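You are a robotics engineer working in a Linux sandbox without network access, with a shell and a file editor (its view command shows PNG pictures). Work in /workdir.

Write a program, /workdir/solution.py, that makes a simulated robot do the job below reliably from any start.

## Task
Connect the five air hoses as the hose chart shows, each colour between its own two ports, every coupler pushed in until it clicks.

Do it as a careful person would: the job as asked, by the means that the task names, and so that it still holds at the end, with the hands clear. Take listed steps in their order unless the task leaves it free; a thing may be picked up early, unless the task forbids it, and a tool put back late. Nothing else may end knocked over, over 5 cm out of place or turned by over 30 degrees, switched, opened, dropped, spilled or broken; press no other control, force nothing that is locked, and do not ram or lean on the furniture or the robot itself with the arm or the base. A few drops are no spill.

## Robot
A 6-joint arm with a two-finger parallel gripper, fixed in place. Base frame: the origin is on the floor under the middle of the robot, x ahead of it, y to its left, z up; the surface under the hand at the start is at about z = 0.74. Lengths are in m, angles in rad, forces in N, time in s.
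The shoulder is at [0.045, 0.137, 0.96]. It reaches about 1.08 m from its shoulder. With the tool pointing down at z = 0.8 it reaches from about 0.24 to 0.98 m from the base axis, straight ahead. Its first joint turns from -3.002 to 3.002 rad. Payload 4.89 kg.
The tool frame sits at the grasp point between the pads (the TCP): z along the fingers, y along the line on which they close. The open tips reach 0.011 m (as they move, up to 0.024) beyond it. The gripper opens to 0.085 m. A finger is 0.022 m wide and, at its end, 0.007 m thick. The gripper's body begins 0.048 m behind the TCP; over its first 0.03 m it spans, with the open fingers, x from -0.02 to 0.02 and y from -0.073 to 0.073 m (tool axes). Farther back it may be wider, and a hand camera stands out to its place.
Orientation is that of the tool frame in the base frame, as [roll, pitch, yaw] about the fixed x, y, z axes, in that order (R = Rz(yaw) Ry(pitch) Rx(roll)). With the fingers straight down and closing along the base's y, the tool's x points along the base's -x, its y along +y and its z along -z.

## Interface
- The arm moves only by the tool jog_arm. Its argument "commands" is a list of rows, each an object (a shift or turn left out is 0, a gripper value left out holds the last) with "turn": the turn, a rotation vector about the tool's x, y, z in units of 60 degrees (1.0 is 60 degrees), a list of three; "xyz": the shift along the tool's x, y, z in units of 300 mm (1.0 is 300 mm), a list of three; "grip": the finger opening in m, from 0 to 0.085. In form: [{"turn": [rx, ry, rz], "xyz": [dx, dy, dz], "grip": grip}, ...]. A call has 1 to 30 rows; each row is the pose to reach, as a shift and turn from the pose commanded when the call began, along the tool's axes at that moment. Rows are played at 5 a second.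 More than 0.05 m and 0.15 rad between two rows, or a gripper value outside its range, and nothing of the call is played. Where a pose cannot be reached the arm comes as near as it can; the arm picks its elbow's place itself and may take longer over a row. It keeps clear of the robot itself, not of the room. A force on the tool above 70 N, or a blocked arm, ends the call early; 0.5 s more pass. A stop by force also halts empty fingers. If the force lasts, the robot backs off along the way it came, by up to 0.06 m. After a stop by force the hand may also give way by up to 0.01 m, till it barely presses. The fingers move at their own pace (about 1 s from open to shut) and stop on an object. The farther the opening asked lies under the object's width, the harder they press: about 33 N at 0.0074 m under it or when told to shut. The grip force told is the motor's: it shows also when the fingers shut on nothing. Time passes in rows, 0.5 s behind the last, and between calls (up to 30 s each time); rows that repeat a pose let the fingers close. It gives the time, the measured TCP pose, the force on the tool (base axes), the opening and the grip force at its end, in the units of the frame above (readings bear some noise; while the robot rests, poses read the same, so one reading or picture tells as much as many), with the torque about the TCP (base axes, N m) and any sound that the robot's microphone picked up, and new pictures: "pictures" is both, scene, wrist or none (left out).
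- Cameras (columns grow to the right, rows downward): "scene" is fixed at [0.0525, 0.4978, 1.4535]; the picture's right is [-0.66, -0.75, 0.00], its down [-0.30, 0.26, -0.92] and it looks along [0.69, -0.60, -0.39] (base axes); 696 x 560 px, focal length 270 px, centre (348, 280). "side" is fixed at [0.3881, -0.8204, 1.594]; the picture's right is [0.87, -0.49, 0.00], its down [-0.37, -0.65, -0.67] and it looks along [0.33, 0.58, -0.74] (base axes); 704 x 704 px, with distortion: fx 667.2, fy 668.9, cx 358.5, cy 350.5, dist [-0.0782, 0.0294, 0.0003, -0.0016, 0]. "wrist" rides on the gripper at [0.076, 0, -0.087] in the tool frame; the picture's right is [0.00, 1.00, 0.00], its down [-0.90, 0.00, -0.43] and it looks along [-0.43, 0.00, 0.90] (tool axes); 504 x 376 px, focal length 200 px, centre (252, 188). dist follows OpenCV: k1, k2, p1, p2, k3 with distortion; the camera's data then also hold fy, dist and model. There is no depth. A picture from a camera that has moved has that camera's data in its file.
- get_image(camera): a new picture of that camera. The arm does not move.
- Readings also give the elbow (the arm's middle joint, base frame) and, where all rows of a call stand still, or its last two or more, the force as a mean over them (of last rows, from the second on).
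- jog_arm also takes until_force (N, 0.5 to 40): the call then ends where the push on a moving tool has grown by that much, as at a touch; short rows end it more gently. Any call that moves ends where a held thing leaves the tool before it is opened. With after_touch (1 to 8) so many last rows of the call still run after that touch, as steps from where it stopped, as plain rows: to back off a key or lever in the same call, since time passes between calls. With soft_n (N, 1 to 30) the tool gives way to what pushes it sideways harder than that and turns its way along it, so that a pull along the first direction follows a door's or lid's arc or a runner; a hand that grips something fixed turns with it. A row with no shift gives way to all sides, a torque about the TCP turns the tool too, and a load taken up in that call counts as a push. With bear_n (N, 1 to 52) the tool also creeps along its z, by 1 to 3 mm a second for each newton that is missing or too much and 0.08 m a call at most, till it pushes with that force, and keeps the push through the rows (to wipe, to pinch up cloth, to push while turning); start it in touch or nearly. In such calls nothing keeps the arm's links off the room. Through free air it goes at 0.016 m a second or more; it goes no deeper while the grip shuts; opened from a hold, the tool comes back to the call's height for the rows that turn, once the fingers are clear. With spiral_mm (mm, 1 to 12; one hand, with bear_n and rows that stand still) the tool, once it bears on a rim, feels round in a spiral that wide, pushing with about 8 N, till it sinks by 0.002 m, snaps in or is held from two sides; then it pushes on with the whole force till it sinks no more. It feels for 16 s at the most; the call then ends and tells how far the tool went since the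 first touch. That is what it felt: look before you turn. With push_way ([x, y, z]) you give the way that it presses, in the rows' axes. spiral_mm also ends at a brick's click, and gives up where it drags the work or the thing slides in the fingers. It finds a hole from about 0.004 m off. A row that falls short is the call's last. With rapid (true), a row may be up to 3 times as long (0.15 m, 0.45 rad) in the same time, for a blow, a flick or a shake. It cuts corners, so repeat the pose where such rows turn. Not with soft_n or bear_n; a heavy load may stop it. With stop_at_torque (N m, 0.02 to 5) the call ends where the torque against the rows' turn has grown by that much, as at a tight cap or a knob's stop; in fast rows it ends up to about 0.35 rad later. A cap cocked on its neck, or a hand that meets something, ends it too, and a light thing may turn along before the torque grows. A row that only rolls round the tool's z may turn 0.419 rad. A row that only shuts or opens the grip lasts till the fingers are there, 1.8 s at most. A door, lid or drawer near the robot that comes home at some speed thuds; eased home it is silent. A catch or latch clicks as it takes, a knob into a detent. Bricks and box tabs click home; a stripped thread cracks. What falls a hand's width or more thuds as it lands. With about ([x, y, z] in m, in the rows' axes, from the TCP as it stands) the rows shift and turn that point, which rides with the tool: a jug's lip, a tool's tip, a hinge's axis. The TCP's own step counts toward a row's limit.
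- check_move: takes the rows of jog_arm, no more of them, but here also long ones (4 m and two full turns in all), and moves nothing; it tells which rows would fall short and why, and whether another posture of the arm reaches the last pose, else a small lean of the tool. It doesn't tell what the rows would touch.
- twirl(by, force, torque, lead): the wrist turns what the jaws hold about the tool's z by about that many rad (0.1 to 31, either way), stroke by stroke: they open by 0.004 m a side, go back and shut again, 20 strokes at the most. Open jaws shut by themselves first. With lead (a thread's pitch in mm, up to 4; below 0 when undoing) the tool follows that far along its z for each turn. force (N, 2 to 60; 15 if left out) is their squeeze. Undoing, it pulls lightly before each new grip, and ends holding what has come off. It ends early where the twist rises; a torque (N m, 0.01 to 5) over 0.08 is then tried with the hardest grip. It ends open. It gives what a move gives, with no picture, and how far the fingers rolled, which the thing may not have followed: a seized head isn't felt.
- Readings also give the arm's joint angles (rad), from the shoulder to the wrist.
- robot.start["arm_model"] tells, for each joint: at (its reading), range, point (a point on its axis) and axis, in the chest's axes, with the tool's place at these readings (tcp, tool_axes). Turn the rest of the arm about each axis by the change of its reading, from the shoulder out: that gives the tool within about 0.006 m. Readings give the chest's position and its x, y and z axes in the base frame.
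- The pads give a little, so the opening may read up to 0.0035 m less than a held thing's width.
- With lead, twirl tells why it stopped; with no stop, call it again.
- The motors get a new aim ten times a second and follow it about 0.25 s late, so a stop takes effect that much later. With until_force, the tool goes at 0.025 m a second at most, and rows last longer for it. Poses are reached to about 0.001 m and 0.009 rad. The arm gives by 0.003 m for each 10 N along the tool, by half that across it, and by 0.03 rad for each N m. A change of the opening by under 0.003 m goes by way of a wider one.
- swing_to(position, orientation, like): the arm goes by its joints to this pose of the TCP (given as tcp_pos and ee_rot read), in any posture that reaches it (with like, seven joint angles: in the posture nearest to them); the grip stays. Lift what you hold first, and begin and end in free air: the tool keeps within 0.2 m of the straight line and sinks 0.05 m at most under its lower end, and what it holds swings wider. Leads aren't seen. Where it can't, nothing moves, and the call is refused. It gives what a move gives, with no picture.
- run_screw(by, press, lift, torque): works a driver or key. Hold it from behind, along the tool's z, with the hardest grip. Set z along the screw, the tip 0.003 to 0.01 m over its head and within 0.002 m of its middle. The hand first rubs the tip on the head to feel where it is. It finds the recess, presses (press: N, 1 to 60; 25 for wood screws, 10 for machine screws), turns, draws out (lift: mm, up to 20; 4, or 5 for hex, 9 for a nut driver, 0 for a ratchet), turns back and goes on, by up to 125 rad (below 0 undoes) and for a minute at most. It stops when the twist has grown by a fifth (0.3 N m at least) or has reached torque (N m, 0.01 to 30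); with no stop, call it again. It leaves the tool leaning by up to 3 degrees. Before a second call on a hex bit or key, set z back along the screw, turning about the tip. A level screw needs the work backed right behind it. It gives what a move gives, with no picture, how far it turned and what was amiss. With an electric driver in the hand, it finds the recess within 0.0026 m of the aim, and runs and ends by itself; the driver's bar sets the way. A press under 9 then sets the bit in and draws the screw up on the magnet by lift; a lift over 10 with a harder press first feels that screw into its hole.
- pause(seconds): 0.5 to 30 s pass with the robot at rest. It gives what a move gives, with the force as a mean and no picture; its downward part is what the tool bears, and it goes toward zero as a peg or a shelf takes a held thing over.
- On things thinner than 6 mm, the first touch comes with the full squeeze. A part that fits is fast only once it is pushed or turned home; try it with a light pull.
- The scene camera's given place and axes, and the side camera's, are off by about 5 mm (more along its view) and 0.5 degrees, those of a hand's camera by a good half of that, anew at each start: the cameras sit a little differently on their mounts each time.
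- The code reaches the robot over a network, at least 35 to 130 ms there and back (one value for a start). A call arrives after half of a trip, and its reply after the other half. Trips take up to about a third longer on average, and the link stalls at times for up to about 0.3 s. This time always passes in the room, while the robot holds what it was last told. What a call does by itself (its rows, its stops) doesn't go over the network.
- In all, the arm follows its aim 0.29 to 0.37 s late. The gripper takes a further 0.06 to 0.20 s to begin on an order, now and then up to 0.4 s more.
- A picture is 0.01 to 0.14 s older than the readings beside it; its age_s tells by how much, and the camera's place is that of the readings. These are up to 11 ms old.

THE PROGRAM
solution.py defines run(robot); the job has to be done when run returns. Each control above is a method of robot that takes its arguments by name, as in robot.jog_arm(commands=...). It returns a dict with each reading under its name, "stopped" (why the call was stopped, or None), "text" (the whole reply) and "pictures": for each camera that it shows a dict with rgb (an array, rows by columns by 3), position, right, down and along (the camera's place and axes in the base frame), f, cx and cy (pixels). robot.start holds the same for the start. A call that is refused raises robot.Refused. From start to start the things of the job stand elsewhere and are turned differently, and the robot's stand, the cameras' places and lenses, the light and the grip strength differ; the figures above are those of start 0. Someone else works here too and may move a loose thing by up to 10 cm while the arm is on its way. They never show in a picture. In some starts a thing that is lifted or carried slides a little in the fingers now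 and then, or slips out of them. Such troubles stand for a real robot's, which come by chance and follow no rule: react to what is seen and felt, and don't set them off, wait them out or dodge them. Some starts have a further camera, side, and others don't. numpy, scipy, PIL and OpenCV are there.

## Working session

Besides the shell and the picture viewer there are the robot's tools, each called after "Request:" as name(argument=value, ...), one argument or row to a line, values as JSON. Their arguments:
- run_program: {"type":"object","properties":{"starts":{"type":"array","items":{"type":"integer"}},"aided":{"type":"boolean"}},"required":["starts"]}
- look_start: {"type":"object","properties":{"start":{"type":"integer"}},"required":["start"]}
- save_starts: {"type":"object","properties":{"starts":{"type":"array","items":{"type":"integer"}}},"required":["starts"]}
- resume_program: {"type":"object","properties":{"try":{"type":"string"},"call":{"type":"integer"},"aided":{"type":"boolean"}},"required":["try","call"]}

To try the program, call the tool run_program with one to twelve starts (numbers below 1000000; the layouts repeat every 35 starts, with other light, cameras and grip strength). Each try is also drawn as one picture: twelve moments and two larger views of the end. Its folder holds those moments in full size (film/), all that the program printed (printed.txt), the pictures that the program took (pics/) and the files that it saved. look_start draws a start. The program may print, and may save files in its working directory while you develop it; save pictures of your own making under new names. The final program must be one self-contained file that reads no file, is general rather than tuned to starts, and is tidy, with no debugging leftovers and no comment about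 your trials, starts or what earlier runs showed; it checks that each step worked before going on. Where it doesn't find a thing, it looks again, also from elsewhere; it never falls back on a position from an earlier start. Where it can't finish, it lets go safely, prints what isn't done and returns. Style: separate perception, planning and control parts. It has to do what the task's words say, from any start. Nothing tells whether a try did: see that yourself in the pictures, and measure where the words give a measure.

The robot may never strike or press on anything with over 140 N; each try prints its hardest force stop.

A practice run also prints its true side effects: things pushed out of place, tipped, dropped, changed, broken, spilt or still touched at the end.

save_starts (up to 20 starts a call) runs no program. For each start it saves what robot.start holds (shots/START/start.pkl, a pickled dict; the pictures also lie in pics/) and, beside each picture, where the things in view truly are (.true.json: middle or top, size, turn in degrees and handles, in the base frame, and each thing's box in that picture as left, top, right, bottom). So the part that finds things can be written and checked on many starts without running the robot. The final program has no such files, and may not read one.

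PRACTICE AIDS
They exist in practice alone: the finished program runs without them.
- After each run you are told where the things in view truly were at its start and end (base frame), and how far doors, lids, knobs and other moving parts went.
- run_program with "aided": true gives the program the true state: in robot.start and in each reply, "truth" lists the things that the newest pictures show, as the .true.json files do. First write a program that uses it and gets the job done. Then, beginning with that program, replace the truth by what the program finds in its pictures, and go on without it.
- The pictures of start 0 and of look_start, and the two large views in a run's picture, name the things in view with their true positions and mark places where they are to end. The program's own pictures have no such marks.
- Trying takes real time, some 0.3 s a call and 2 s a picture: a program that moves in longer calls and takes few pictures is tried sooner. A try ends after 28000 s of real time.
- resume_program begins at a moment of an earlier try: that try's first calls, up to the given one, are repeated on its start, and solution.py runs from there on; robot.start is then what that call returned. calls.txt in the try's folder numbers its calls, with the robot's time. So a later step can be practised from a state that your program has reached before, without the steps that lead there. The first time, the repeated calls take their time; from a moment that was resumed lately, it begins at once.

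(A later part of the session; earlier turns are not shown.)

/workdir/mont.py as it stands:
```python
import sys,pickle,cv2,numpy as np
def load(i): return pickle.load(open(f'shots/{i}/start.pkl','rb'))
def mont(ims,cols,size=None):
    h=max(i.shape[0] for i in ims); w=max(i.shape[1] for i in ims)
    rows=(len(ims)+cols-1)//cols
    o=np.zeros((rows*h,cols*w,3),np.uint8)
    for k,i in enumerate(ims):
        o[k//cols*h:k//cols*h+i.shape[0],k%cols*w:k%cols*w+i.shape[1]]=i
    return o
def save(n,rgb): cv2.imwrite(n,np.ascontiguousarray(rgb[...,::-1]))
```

View /workdir/v/a.png

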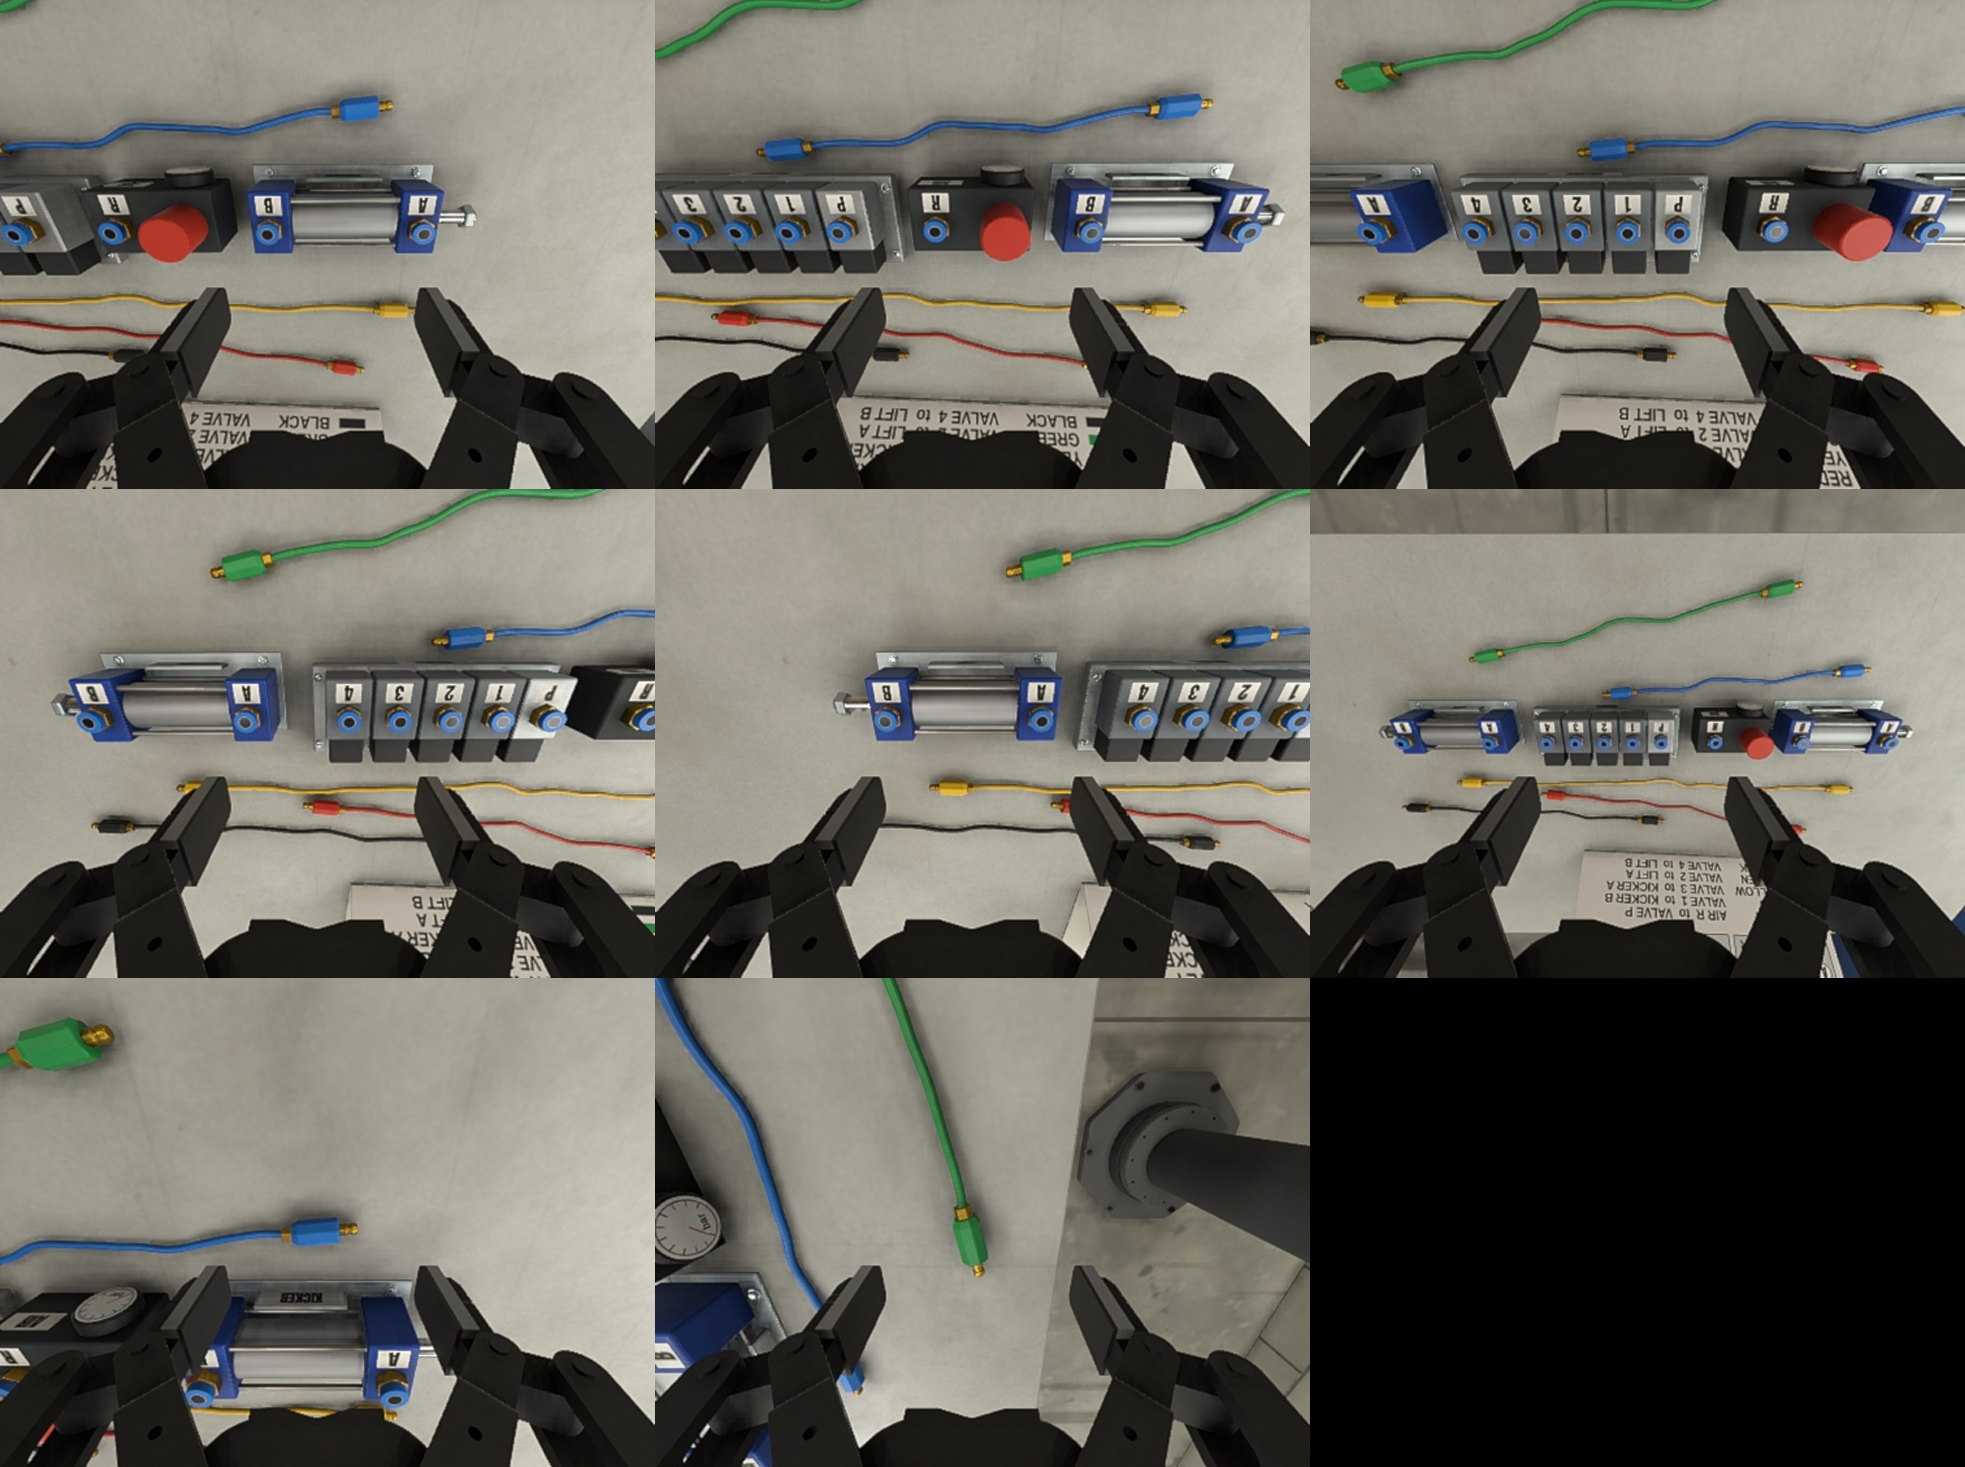

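View /workdir/runs/003_start0/film.png

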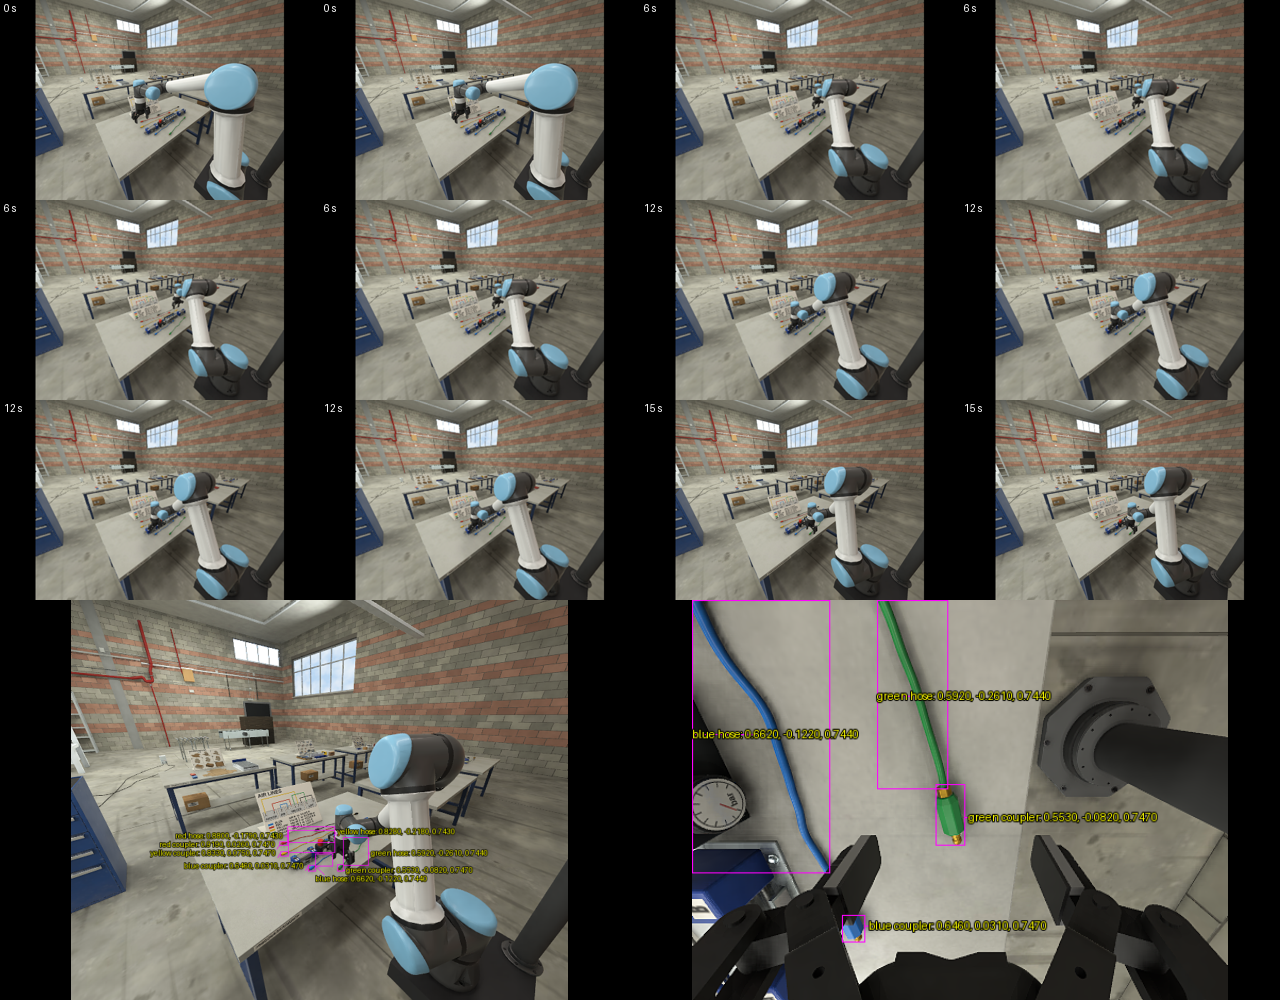

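```bash
cd /workdir; python3 -c "
from mont import *
L=pickle.load(open('runs/003_start0/log.pkl','rb'))
def crop(k,x,y,w=90,h=70,s=7): return cv2.resize(L[k]['pictures']['wrist']['rgb'][y:y+h,x:x+w],None,fx=s,fy=s,interpolation=cv2.INTER_CUBIC)
save('v/a.png',mont([crop(6,0,15),crop(6,200,160),crop(7,195,165),crop(3,240,135),crop(0,280,130),crop(2,320,140)],3))
"
```

```text
(no output)
```

View /workdir/v/a.png

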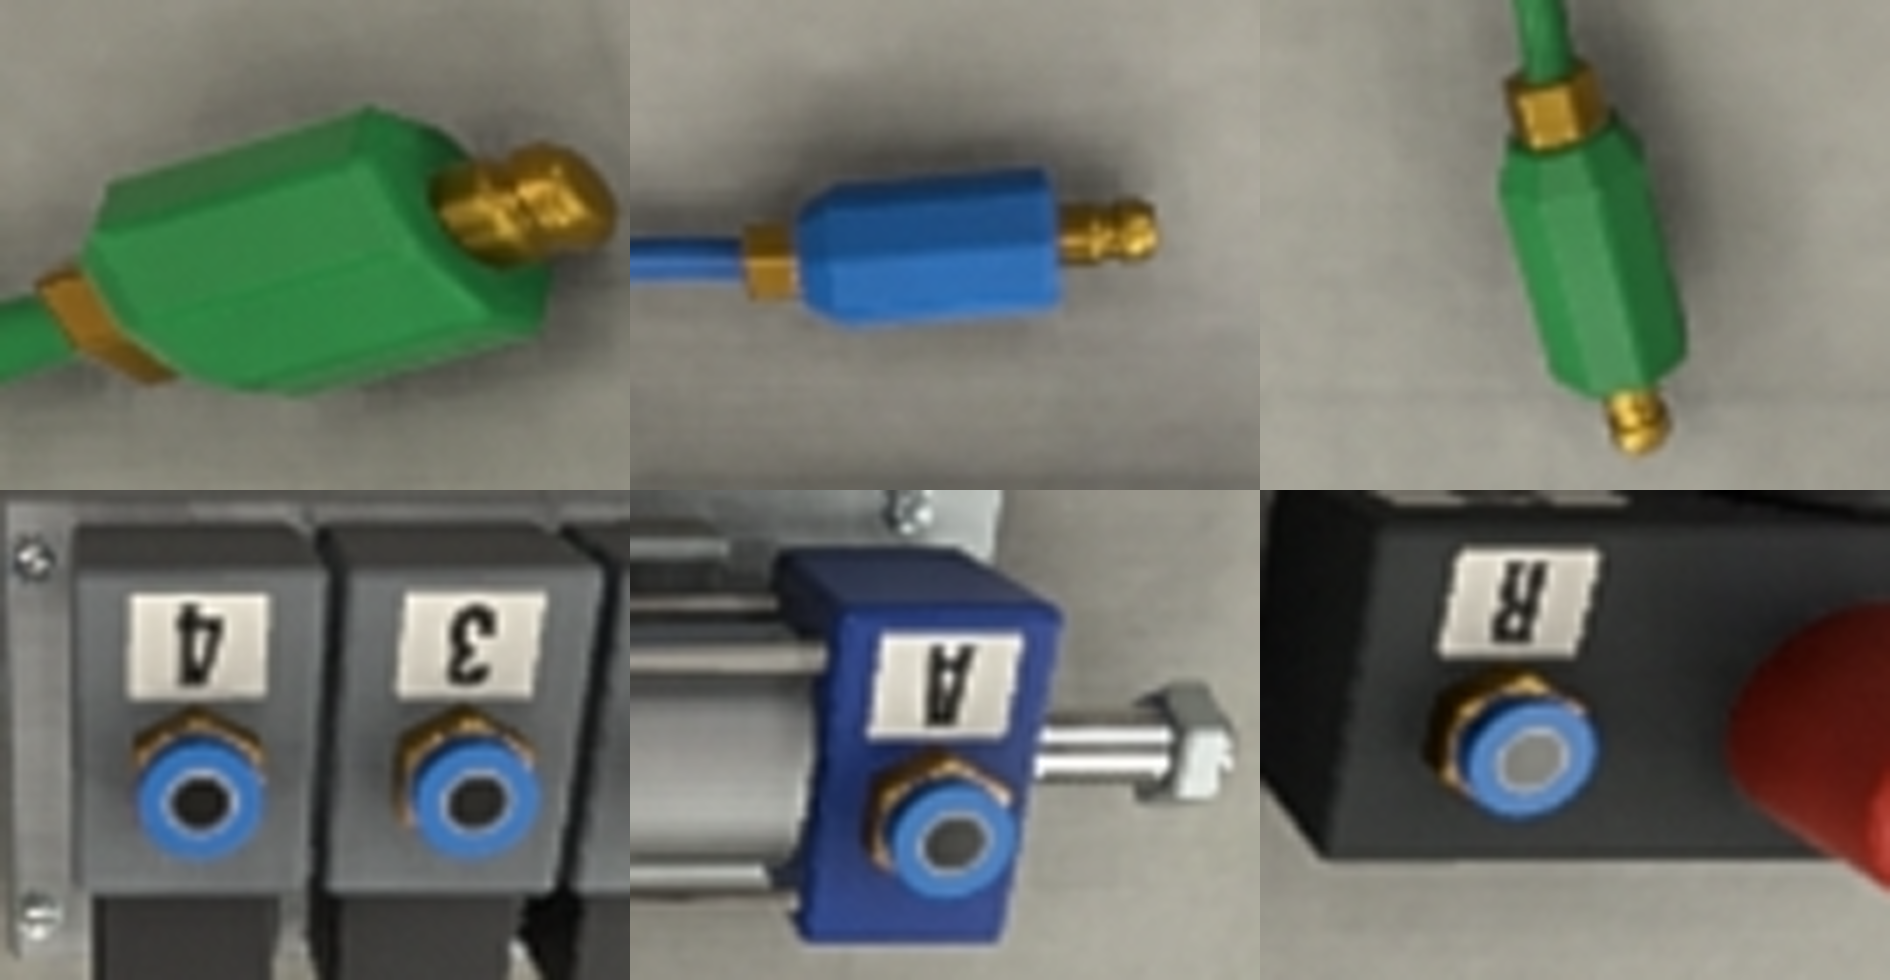

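```bash
cd /workdir; cat > solution.py <<'E'
import numpy as np, pickle, time
from scipy.spatial.transform import Rotation as Rot
def down(yaw,tilt=0,head=0):
    return Rot.from_rotvec(tilt*np.array([np.sin(head),-np.cos(head),0])).as_matrix()@Rot.from_euler('z',yaw).as_matrix()@np.diag([-1.,1,-1])
def run(robot):
    log=[]
    def go(p,R):
        try: r=robot.swing_to(position=list(map(float,p)),orientation=list(map(float,Rot.from_matrix(R).as_euler('xyz'))))
        except robot.Refused as e:
            print(e); return
        r=robot.pause(seconds=0.5)
        r.update(robot.get_image(camera='wrist'))
        log.append(r)
    go([0.6,-0.22,1.08],down(0))
    T=log[0]['truth']
    b=np.mean([t['centre'] for t in T if t['name'] in('blue hose','green hose')],0)
    f=np.mean([t['centre'] for t in T if t['name'] in('red hose','yellow hose','black hose')],0)
    x=0.55*b[0]+0.45*f[0]; y=(b[1]+f[1])/2+0.02
    for dy in (0.2,0.07,-0.07,-0.2):
        go([x,y+dy,0.88],down(0))
    go([x,y-0.15,0.89],down(-np.pi/2))
    go([x,y+0.1,0.89],down(-np.pi/2))
    go([x,y+0.1,0.89],down(np.pi/2))
    go([x,y-0.1,0.89],down(np.pi/2))
    go([x-0.03,y-0.15,0.87],down(0,0.6,0))
    go([x-0.03,y+0.15,0.87],down(0,0.6,0))
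    go([x,y+0.1,0.92],down(2.2))
    go([x,y-0.0,0.92],down(-2.8))
    pickle.dump(log,open('log.pkl','wb'))
E
```

```text
(no output)
```

Request:
run_program(
  starts=[0,10,23,30],
  aided=true,
)

```text
start 0: the program ran to its end; ended at 48 s after 39 calls; force stops 0; side effects: none; picture: runs/004_start0/film.png
truly, at the start (base frame, m): blue hose middle [0.662, -0.122, 0.744]; blue coupler middle [0.646, 0.031, 0.747], turned -174.0 degrees; blue coupler middle [0.677, -0.275, 0.747], turned -174.0 degrees; red hose middle [0.88, -0.179, 0.743]; red coupler middle [0.919, 0.026, 0.747], turned 165.0 degrees; red coupler middle [0.845, -0.385, 0.747], turned 169.0 degrees; yellow hose middle [0.828, -0.218, 0.743]; yellow coupler middle [0.833, 0.075, 0.747], turned 177.0 degrees; yellow coupler middle [0.82, -0.512, 0.747], turned 177.0 degrees; green hose middle [0.592, -0.261, 0.744]; green coupler middle [0.553, -0.082, 0.747], turned -168.0 degrees; green coupler middle [0.628, -0.441, 0.747], turned -168.0 degrees; black hose middle [0.886, -0.42, 0.743]; black coupler middle [0.899, -0.222, 0.747], turned 174.0 degrees; black coupler middle [0.872, -0.618, 0.747], turned 175.0 degrees
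truly, at the end (base frame, m): blue hose middle [0.662, -0.122, 0.744]; blue coupler middle [0.646, 0.031, 0.747], turned -174.0 degrees; blue coupler middle [0.677, -0.275, 0.747], turned -174.0 degrees; red hose middle [0.88, -0.179, 0.743]; red coupler middle [0.919, 0.026, 0.747], turned 165.0 degrees; red coupler middle [0.845, -0.385, 0.747], turned 169.0 degrees; yellow hose middle [0.828, -0.218, 0.743]; yellow coupler middle [0.833, 0.075, 0.747], turned 177.0 degrees; yellow coupler middle [0.82, -0.512, 0.747], turned 177.0 degrees; green hose middle [0.592, -0.261, 0.744]; green coupler middle [0.553, -0.082, 0.747], turned -168.0 degrees; green coupler middle [0.628, -0.441, 0.747], turned -168.0 degrees; black hose middle [0.886, -0.42, 0.743]; black coupler middle [0.899, -0.222, 0.747], turned 174.0 degrees; black coupler middle [0.872, -0.618, 0.747], turned 175.0 degrees; hose chart middle [1.085, -0.144, 0.873], turned -94.0 degrees

start 10: the program ran to its end; ended at 47 s after 39 calls; force stops 0; side effects: none; picture: runs/004_start10/film.png
truly, at the start (base frame, m): blue hose middle [0.678, -0.136, 0.744]; blue coupler middle [0.633, 0.01, 0.747], turned -162.0 degrees; blue coupler middle [0.72, -0.284, 0.747], turned -166.0 degrees; red hose middle [0.943, -0.129, 0.747]; red coupler middle [0.89, 0.072, 0.747], turned -168.0 degrees; red coupler middle [1.038, -0.311, 0.748], turned 37.0 degrees; yellow hose middle [0.928, -0.207, 0.743]; yellow coupler middle [0.987, 0.079, 0.747], turned 166.0 degrees; yellow coupler middle [0.887, -0.497, 0.747], turned 174.0 degrees; green hose middle [0.722, -0.361, 0.744]; green coupler middle [0.737, -0.179, 0.747], turned 178.0 degrees; green coupler middle [0.729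, -0.543, 0.747], turned -167.0 degrees; black hose middle [0.849, -0.247, 0.744]; black coupler middle [0.873, -0.051, 0.747], turned 163.0 degrees; black coupler middle [0.851, -0.445, 0.747], turned -178.0 degrees
truly, at the end (base frame, m): blue hose middle [0.678, -0.136, 0.744]; blue coupler middle [0.633, 0.01, 0.747], turned -162.0 degrees; blue coupler middle [0.72, -0.284, 0.747], turned -166.0 degrees; red hose middle [0.943, -0.129, 0.747]; red coupler middle [0.89, 0.072, 0.747], turned -168.0 degrees; red coupler middle [1.038, -0.311, 0.748], turned 37.0 degrees; yellow hose middle [0.928, -0.207, 0.743]; yellow coupler middle [0.987, 0.079, 0.747], turned 166.0 degrees; yellow coupler middle [0.887, -0.497, 0.747], turned 174.0 degrees; green hose middle [0.722, -0.361, 0.744]; green coupler middle [0.737, -0.179, 0.747], turned 178.0 degrees; green coupler middle [0.729, -0.543, 0.747], turned -167.0 degrees; black hose middle [0.849, -0.247, 0.744]; black coupler middle [0.873, -0.051, 0.747], turned 163.0 degrees; black coupler middle [0.851, -0.445, 0.747], turned -178.0 degrees; hose chart middle [1.091, -0.05, 0.873], turned -93.0 degrees

start 23: the program ran to its end; ended at 55 s after 39 calls; force stops 0; side effects: none; picture: runs/004_start23/film.png
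truly, at the start (base frame, m): blue hose middle [0.509, -0.104, 0.744]; blue coupler middle [0.496, 0.049, 0.747], turned -175.0 degrees; blue coupler middle [0.52, -0.258, 0.747], turned -175.0 degrees; red hose middle [0.737, -0.168, 0.746]; red coupler middle [0.765, 0.029, 0.747], turned 161.0 degrees; red coupler middle [0.815, -0.346, 0.747], turned 45.0 degrees; yellow hose middle [0.679, -0.265, 0.743]; yellow coupler middle [0.656, 0.028, 0.747], turned -178.0 degrees; yellow coupler middle [0.699, -0.558, 0.747], turned -177.0 degrees; green hose middle [0.476, -0.259, 0.744]; green coupler middle [0.442, -0.079, 0.747], turned -170.0 degrees; green coupler middle [0.507, -0.44, 0.747], turned -170.0 degrees; black hose middle [0.763, -0.308, 0.746]; black coupler middle [0.783, -0.11, 0.747], turned 176.0 degrees; black coupler middle [0.741, -0.505, 0.747], turned 168.0 degrees
truly, at the end (base frame, m): blue hose middle [0.509, -0.104, 0.744]; blue coupler middle [0.496, 0.049, 0.747], turned -175.0 degrees; blue coupler middle [0.52, -0.258, 0.747], turned -175.0 degrees; red hose middle [0.737, -0.168, 0.746]; red coupler middle [0.765, 0.029, 0.747], turned 161.0 degrees; red coupler middle [0.815, -0.346, 0.747], turned 45.0 degrees; yellow hose middle [0.679, -0.265, 0.743]; yellow coupler middle [0.656, 0.028, 0.747], turned -178.0 degrees; yellow coupler middle [0.699, -0.558, 0.747], turned -177.0 degrees; green hose middle [0.476, -0.259, 0.744]; green coupler middle [0.442, -0.079, 0.747], turned -170.0 degrees; green coupler middle [0.507, -0.44, 0.747], turned -170.0 degrees; black hose middle [0.763, -0.308, 0.746]; black coupler middle [0.783, -0.11, 0.747], turned 176.0 degrees; black coupler middle [0.741, -0.505, 0.747], turned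 168.0 degrees; hose chart middle [0.924, -0.103, 0.873], turned -91.0 degrees

start 30: the program ran to its end; ended at 52 s after 39 calls; force stops 0; side effects: none; picture: runs/004_start30/film.png
truly, at the start (base frame, m): blue hose middle [0.566, -0.12, 0.744]; blue coupler middle [0.539, 0.031, 0.747], turned -169.0 degrees; blue coupler middle [0.593, -0.271, 0.747], turned -169.0 degrees; red hose middle [0.817, -0.132, 0.743]; red coupler middle [0.814, 0.076, 0.747], turned 174.0 degrees; red coupler middle [0.831, -0.341, 0.747], turned -179.0 degrees; yellow hose middle [0.766, -0.267, 0.746]; yellow coupler middle [0.76, 0.022, 0.747], turned 177.0 degrees; yellow coupler middle [0.834, -0.549, 0.747], turned 16.0 degrees; green hose middle [0.616, -0.226, 0.744]; green coupler middle [0.618, -0.043, 0.747], turned 179.0 degrees; green coupler middle [0.612, -0.41, 0.747], turned 179.0 degrees; black hose middle [0.757, -0.334, 0.754]; black coupler middle [0.687, -0.162, 0.803], turned 125.0 degrees; black coupler middle [0.791, -0.527, 0.747], turned -87.0 degrees
truly, at the end (base frame, m): blue hose middle [0.566, -0.12, 0.744]; blue coupler middle [0.539, 0.031, 0.747], turned -169.0 degrees; blue coupler middle [0.593, -0.271, 0.747], turned -169.0 degrees; red hose middle [0.817, -0.132, 0.743]; red coupler middle [0.814, 0.076, 0.747], turned 174.0 degrees; red coupler middle [0.831, -0.341, 0.747], turned -179.0 degrees; yellow hose middle [0.766, -0.267, 0.746]; yellow coupler middle [0.76, 0.022, 0.747], turned 177.0 degrees; yellow coupler middle [0.834, -0.549, 0.747], turned 16.0 degrees; green hose middle [0.616, -0.226, 0.744]; green coupler middle [0.618, -0.043, 0.747], turned 179.0 degrees; green coupler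 middle [0.612, -0.41, 0.747], turned 179.0 degrees; black hose middle [0.757, -0.334, 0.754]; black coupler middle [0.687, -0.162, 0.803], turned 125.0 degrees; black coupler middle [0.791, -0.527, 0.747], turned -87.0 degrees; hose chart middle [0.978, -0.168, 0.873], turned -94.0 degrees
```

```bash
cd /workdir; cat > d1.py <<'E'
from mont import *
from scipy.spatial.transform import Rotation as Rot
from scipy.optimize import least_squares
def rings(rgb):
    f=rgb.astype(np.float32)
    r,g,b=f[...,0],f[...,1],f[...,2]
    score=np.minimum(b-r,2.2*(g-r))/(b+20)
    m=(score>0.3).astype(np.uint8)
    cs,h=cv2.findContours(m,cv2.RETR_CCOMP,cv2.CHAIN_APPROX_NONE)
    out=[]
    for c,hh in zip(cs,h[0] if h is not None else []):
        if hh[3]<0 or len(c)<8: continue
        a=cv2.contourArea(c); A=cv2.contourArea(cs[hh[3]])
        if not 0.12<a/A<0.6: continue
        mm=np.zeros(m.shape,np.uint8); cv2.drawContours(mm,[c],0,1,-1)
        ring=(cv2.dilate(mm,np.ones((3,3)))>0)&(m>0)
        top=np.percentile(score[ring],60)
        w=np.clip((top*0.8-score)/(top*0.6),0,1)*mm
        ys,xs=np.nonzero(mm); ww=w[ys,xs]
        out.append((np.average(xs,weights=ww),np.average(ys,weights=ww),np.sqrt(ww.sum()/np.pi),np.sqrt(A/np.pi)))
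    return out
def cam(p): return np.array(p['position']),np.array([p['right'],p['down'],p['along']]).T
if __name__=='__main__':
  for s in (0,10,23,30):
    L=pickle.load(open(f'runs/004_start{s}/log.pkl','rb'))
    obs=[];ims=[]
    for k,r in enumerate(L):
        p=r['pictures']['wrist']; c,R=cam(p); im=p['rgb'].copy()
        for u,v,a,A in rings(p['rgb']):
            d=R@[(u+.5-p['cx'])/p['f'],(v+.5-p['cy'])/p['f'],1]
            X=c+d*(0.803-c[2])/d[2]
            obs.append((k,u+.5,v+.5,X,a,A)); cv2.circle(im,(int(u),int(v)),12,(255,0,255))
        ims.append(im)
    if s==30: save('v/a.png',mont(ims[1:],4))
    X=np.array([o[3] for o in obs])
    from scipy.cluster.hierarchy import fcluster,linkage
    lab=fcluster(linkage(X[:,:2],'average'),0.02,'distance')
    ids=[l for l in set(lab) if (lab==l).sum()>2]; ids.sort(key=lambda l:-X[lab==l,1].mean())
    O=[(ids.index(l),)+o for l,o in zip(lab,obs) if l in ids]
    P0=np.array([X[lab==l].mean(0) for l in ids])
    def res(x):
        P=x[7:].reshape(-1,3); dR=Rot.from_rotvec(x[3:6]).as_matrix(); e=[]
        for i,k,u,v,_,a,A in O:
            p=L[k]['pictures']['wrist']; c,R=cam(p)
            q=dR.T@(R.T@(P[i]-c)-x[:3]); f=p['f']*(1+x[6])
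            e+=[f*q[0]/q[2]+p['cx']-u,f*q[1]/q[2]+p['cy']-v]
        return np.array(e+list(x[:3]/0.03)+list(x[3:6]/0.05)+[x[6]/0.1])
    sol=least_squares(res,np.r_[np.zeros(7),P0.ravel()],loss='soft_l1',f_scale=0.3,x_scale=1e-3)
    x=sol.x; P=x[7:].reshape(-1,3)
    C=np.linalg.inv(sol.jac.T@sol.jac)*0.15**2
    print(s,len(O),'med',np.median(np.abs(sol.fun)).round(3),'max',np.abs(sol.fun).max().round(2),'dt',(x[:3]*1e3).round(2),'dr',np.degrees(x[3:6]).round(2),'f',x[6].round(4),'sd',(np.sqrt(np.diag(C))[:10]*1e3).round(2))
    u=P[-1]-P[0]; u[2]=0; u/=np.linalg.norm(u); n=np.cross([0,0,1],u)
    print(' P0',P[0].round(4),'yaw',np.degrees(np.arctan2(u[1],u[0])).round(1))
    print(' along',((P-P[0])@u*1e3).round(1)); print(' across',((P-P[0])@n*1e3).round(1)); print(' z',(P[:,2]*1e3).round(1))
E
python3 d1.py
```

```text
Traceback (most recent call last):
  File "/workdir/d1.py", line 29, in <module>
    for u,v,a,A in rings(p['rgb']):
                   ~~~~~^^^^^^^^^^
  File "/workdir/d1.py", line 20, in rings
    out.append((np.average(xs,weights=ww),np.average(ys,weights=ww),np.sqrt(ww.sum()/np.pi),np.sqrt(A/np.pi)))
                ~~~~~~~~~~^^^^^^^^^^^^^^^
ZeroDivisionError: Weights sum to zero, can't be normalized
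```

View /workdir/v/a.png

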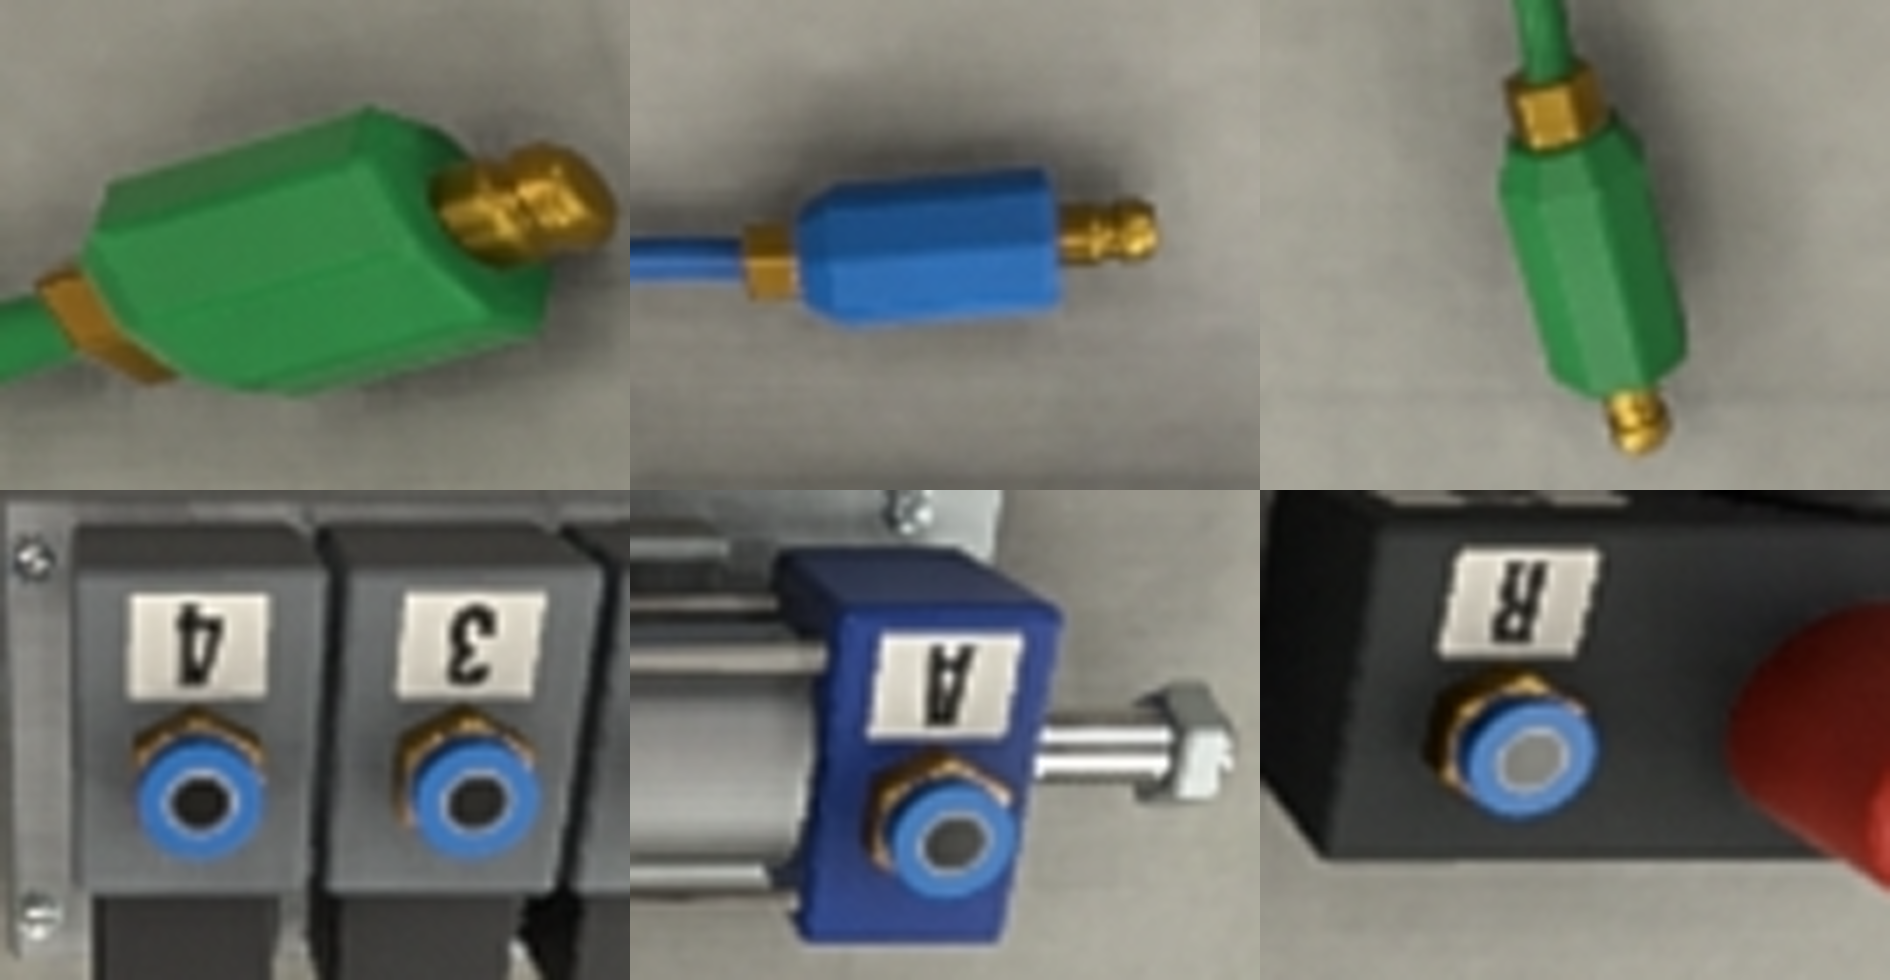

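```bash
cd /workdir; sed -i 's/        out.append((np.average(xs/        if ww.sum()<2: continue\n        out.append((np.average(xs/' d1.py; python3 d1.py
```

```text
0 57 med 0.092 max 0.44 dt [2.58 0.   3.2 ] dr [-0.   -0.11  0.04] f -0.0035 sd [0.08 0.21 0.4  0.91 0.34 0.22 2.19 0.08 0.09 0.23]
 P0 [ 0.7271 -0.0395  0.7962] yaw -90.0
 along [  0.  110.1 178.  214.1 250.  286.  322.  394.9]
 across [ 0.  -0.9  0.   0.1  0.1  0.   0.  -0. ]
 z [796.2 796.3 796.4 796.5 796.4 796.4 796.5 796.6]
10 58 med 0.054 max 0.44 dt [-1.44  2.45 -0.03] dr [-0.01 -0.11  0.07] f 0.0022 sd [0.09 0.2  0.36 0.84 0.39 0.24 2.01 0.07 0.07 0.16]
 P0 [ 0.7767 -0.0508  0.7965] yaw -89.9
 along [  0.   68.1 104.1 140.1 176.1 212.1 285.2 395.1]
 across [0.  0.8 0.8 0.7 0.6 0.6 0.4 0. ]
 z [796.5 796.6 796.7 796.6 796.5 796.6 796.7 796.8]
23 62 med 0.104 max 19.2 dt [-0.1   0.23 -2.32] dr [-0.05  0.08 -0.22] f 0.0038 sd [0.1  0.2  0.44 0.82 0.4  0.23 2.47 0.08 0.08 0.17]
 P0 [0.5777 0.0102 0.7962] yaw -90.0
 along [  0.  110.  178.  213.8 249.9 285.9 321.9 395.1]
 across [ 0.  -0.9  0.1  0.1  0.2  0.3  0.3  0. ]
 z [796.2 796.2 796.3 796.3 796.3 796.3 796.2 795.3]
30 50 med 0.08 max 11.96 dt [-2.92 -0.94 -1.97] dr [-0.25 -0.09 -0.29] f 0.0028 sd [0.11 2.07 4.08 1.15 0.44 0.26 3.35 0.11 0.16 4.68]
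 P0 [0.6767 0.0597 0.7907] yaw -90.0
 along [  0.  110.1 178.1 250.2 266.8 286.1 322.1 395.1 505. ]
 across [ 0.  -1.   0.  -0.1 -6.5  0.  -0.  -0.   0. ]
 z [790.7 790.6 790.5 790.5 805.6 790.7 790.7 790.8 790.7]
```

```bash
cd /workdir
cat > exp_lib.py <<'E'
import numpy as np, pickle, time
from scipy.spatial.transform import Rotation as Rot
UP=np.array([0,0,1.])
def unit(v): return np.asarray(v,float)/np.linalg.norm(v)
class Arm:
    def __init__(s,robot):
        s.robot=robot; s.log=[]; s.take(robot.start)
    def take(s,r):
        if 'tcp_pos' in r:
            s.r=r; s.p=np.array(r['tcp_pos']); s.R=Rot.from_euler('xyz',r['ee_rot']).as_matrix()
        return r
    def rows(s,poses,grip=None):
        out=[]
        for p,R in poses:
            row={'xyz':list(map(float,s.R.T@(p-s.p)/0.3)),'turn':list(map(float,Rot.from_matrix(s.R.T@R).as_rotvec()/(np.pi/3)))}
            if grip is not None: row['grip']=grip
            out.append(row)
        return out
    def go(s,p,R=None,step=0.03,turn=0.12,grip=None,hold=0,say=False,**kw):
        R=s.R if R is None else R
        w=Rot.from_matrix(R@s.R.T).as_rotvec()
        n=int(max(1,np.ceil(np.linalg.norm(p-s.p)/step),np.ceil(np.linalg.norm(w)/turn)))
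        poses=[(s.p+(p-s.p)*k/n,Rot.from_rotvec(w*k/n).as_matrix()@s.R) for k in range(1,n+1)]+[(p,R)]*hold
        while poses:
            r=s.take(s.robot.jog_arm(commands=s.rows(poses[:30],grip),**kw)); poses=poses[30:]
            if r['stopped'] or say: print(r['text'].split('joint angles')[0].replace('\n',' | '),{k:v for k,v in r.items() if k not in s.robot.start and k!='truth'},r['stopped'])
            if r['stopped']: break
        return r
    def look(s,tag,cams=('wrist','side')):
        e=dict(s.r); e['pictures']={}; e['tag']=tag; T={}
        for c in cams:
            r=s.robot.get_image(camera=c); e['pictures'].update(r['pictures'])
            for t in r.get('truth',[]): T[t['name'],tuple(t['centre'])]=t
        e['truth']=list(T.values()); s.log.append(e); pickle.dump(s.log,open('log.pkl','wb')); return e
def coupler(T,col,near):
    cs=[t for t in T if t['name']==col+' coupler']; h=[t for t in T if t['name']==col+' hose'][0]
    t=min(cs,key=lambda t:np.linalg.norm(np.array(t['centre'])[:2]-near)); c=np.array(t['centre'])
    e=min(h['corners'],key=lambda e:np.linalg.norm(c-e))
    print(t,h)
    return c,unit(c-e)
def frame(a,side,th):
    z=np.cos(th)*a-np.sin(th)*side; x=np.sin(th)*a+np.cos(th)*side
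    return np.array([x,np.cross(z,x),z]).T
def pick(A,c,a,th):
    up=unit(UP-a*a[2]); R=frame(a,up,th); G=c-a*0.0055
    p=G+up*(0.0235*np.sin(th)+0.011*np.cos(th)+0.0012-0.0075)-a*(0.0235*np.cos(th)-0.011*np.sin(th)+0.001)
    A.go(np.r_[A.p[:2],1.05]); A.go(np.r_[p[:2],1.0],R,grip=0.036)
    A.go(p+UP*0.04,R); A.go(p+UP*0.02,R); A.look('pre'); A.go(p,R,step=0.01,say=True)
    A.go(A.p,grip=0.0,hold=3,say=True); A.look('grip')
    return A.R.T@(c+a*0.0195-A.p)
def plug(A,tip,th,port,h):
    R=frame(-UP,-h,th)
    p=port-R@tip
    A.go(A.p+UP*0.10); A.look('lift')
    A.go(p+UP*0.07,R,step=0.02,say=True); A.go(p+UP*0.01,R); A.go(p+UP*0.004,R,hold=2,say=True); A.look('above')
    for k in range(14):
        r=A.go(A.p-UP*0.002,say=True,hold=1)
        if r['wrist_force'][2]>40 or 'click' in r['text']: break
    A.look('in')
    A.go(A.p,grip=0.03,hold=3,say=True); A.go(A.p-A.R[:,2]*0.06,step=0.01,say=True); A.look('off')
    A.go(A.p+np.array([-0.05,0,0.15]));A.look('away')
E
cat exp_lib.py > solution.py; cat >> solution.py <<'E'
def run(robot):
    A=Arm(robot)
    KA=np.array([0.7271,-0.0395+0.11,0.7964])
    P=[KA+[0,-d/1000,0] for d in (0,110,220,288,324,360,396,432,505,615)]; P[2][0]-=0.0009
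    th=np.radians(50)
    c,a=coupler(robot.start['truth'],'blue',[0.65,0.03])
    tip=pick(A,c,a,th)
    plug(A,tip,th,P[2],np.array([1.,0,0]))
    print(A.log[-1]['truth'][:3])
E
```

```text
(no output)
```

Request:
run_program(
  starts=[0],
  aided=true,
)

```text
start 0: the program ran to its end; ended at 45 s after 41 calls; force stops 0; side effects: none; picture: runs/005_start0/film.png
truly, at the start (base frame, m): blue hose middle [0.662, -0.122, 0.744]; blue coupler middle [0.646, 0.031, 0.747], turned -174.0 degrees; blue coupler middle [0.677, -0.275, 0.747], turned -174.0 degrees; red hose middle [0.88, -0.179, 0.743]; red coupler middle [0.919, 0.026, 0.747], turned 165.0 degrees; red coupler middle [0.845, -0.385, 0.747], turned 169.0 degrees; yellow hose middle [0.828, -0.218, 0.743]; yellow coupler middle [0.833, 0.075, 0.747], turned 177.0 degrees; yellow coupler middle [0.82, -0.512, 0.747], turned 177.0 degrees; green hose middle [0.592, -0.261, 0.744]; green coupler middle [0.553, -0.082, 0.747], turned -168.0 degrees; green coupler middle [0.628, -0.441, 0.747], turned -168.0 degrees; black hose middle [0.886, -0.42, 0.743]; black coupler middle [0.899, -0.222, 0.747], turned 174.0 degrees; black coupler middle [0.872, -0.618, 0.747], turned 175.0 degrees
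truly, at the end (base frame, m): blue hose middle [0.721, -0.238, 0.841]; blue coupler middle [0.726, -0.15, 0.805], turned 1.0 degrees; blue coupler middle [0.681, -0.342, 0.756], turned 169.0 degrees; red hose middle [0.88, -0.179, 0.743]; red coupler middle [0.919, 0.026, 0.747], turned 165.0 degrees; red coupler middle [0.845, -0.385, 0.747], turned 169.0 degrees; yellow hose middle [0.828, -0.218, 0.743]; yellow coupler middle [0.833, 0.075, 0.747], turned 177.0 degrees; yellow coupler middle [0.82, -0.512, 0.747], turned 177.0 degrees; green hose middle [0.592, -0.261, 0.744]; green coupler middle [0.553, -0.082, 0.747], turned -168.0 degrees; green coupler middle [0.628, -0.441, 0.747], turned -168.0 degrees; black hose middle [0.886, -0.42, 0.743]; black coupler middle [0.899, -0.222, 0.747], turned 174.0 degrees; black coupler middle [0.872, -0.618, 0.747], turned 175.0 degrees
12.9] | wrist_torque: [-0.03, -0.09, -0.01] | opening: 0.0149 | grasp_force: 33.0 |  {"joints allow a turn about the tool's z of": [3.316, -2.618]} None
t: 32.3 | tcp_pos: [0.7076, -0.1504, 0.8182] | ee_rot: [-3.141, 0.882, -3.136] | wrist_force: [-2.5, -2.1, 8.6] | wrist_torque: [-0.02, -0.12, -0.05] | opening: 0.0149 | grasp_force: 33.3 |  {"joints allow a turn about the tool's z of": [3.316, -2.618], 'heard': 'snap'} None
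t: 33.4 | tcp_pos: [0.7076, -0.1504, 0.8175] | ee_rot: [-3.14, 0.885, -3.136] | wrist_force: [-3.3, -1.4, 11.9] | wrist_torque: [-0.04, -0.14, -0.01] | opening: 0.0149 | grasp_force: 33.1 |  {"joints allow a turn about the tool's z of": [3.316, -2.618]} None
t: 34.6 | tcp_pos: [0.7075, -0.1504, 0.8174] | ee_rot: [-3.138, 0.888, -3.133] | wrist_force: [-3.4, -1.7, 15.3] | wrist_torque: [-0.01, -0.2, 0.0] | opening: 0.0149 | grasp_force: 32.7 |  {"joints allow a turn about the tool's z of": [3.316, -2.618]} None
t: 35.8 | tcp_pos: [0.7074, -0.1503, 0.8173] | ee_rot: [-3.136, 0.892, -3.131] | wrist_force: [-3.0, 0.1, 19.0] | wrist_torque: [0.0, -0.26, 0.0] | opening: 0.0149 | grasp_force: 33.1 |  {"joints allow a turn about the tool's z of": [3.316, -2.618]} None
t: 36.9 | tcp_pos: [0.7073, -0.1503, 0.8172] | ee_rot: [-3.134, 0.895, -3.129] | wrist_force: [-3.0, 0.4, 24.5] | wrist_torque: [-0.04, -0.29, 0.02] | opening: 0.0149 | grasp_force: 33.0 |  {"joints allow a turn about the tool's z of": [3.316, -2.618]} None
t: 40.0 | tcp_pos: [0.7073, -0.1503, 0.8172] | ee_rot: [-3.134, 0.895, -3.129] | wrist_force: [0.0, 0.4, -0.3] | mean force: [0.08, -0.04, 0.08] | wrist_torque: [0.0, -0.01, -0.01] | opening: 0.0297 | grasp_force: 0.0 |  {'mean force': [0.08, -0.04, 0.08], "joints allow a turn about the tool's z of": [3.316, -2.618]} None
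t: 42.0 | tcp_pos: [0.663, -0.1496, 0.8442] | ee_rot: [3.14, 0.876, -3.136] | wrist_force: [-0.1, 0.1, 0.4] | wrist_torque: [0.0, 0.0, 0.01] | opening: 0.0297 | grasp_force: 0.0 |  {"joints allow a turn about the tool's z of": [3.491, -2.443]} None
[{'name': 'blue hose', 'centre': [0.721, -0.238, 0.841], 'corners': [[0.726, -0.15, 0.828], [0.726, -0.15, 0.828], [0.69, -0.328, 0.773], [0.69, -0.328, 0.773]], 'top_z': 0.882}, {'name': 'blue coupler', 'centre': [0.726, -0.15, 0.805], 'size': [0.015, 0.015, 0.039], 'yaw': 1.0, 'tilt': 0, 'foot_top_z': [0.785, 0.824]}, {'name': 'blue coupler', 'centre': [0.681, -0.342, 0.756], 'size': [0.015, 0.015, 0.039], 'yaw': 169.0, 'tilt': 43, 'foot_top_z': [0.735, 0.777]}]
```

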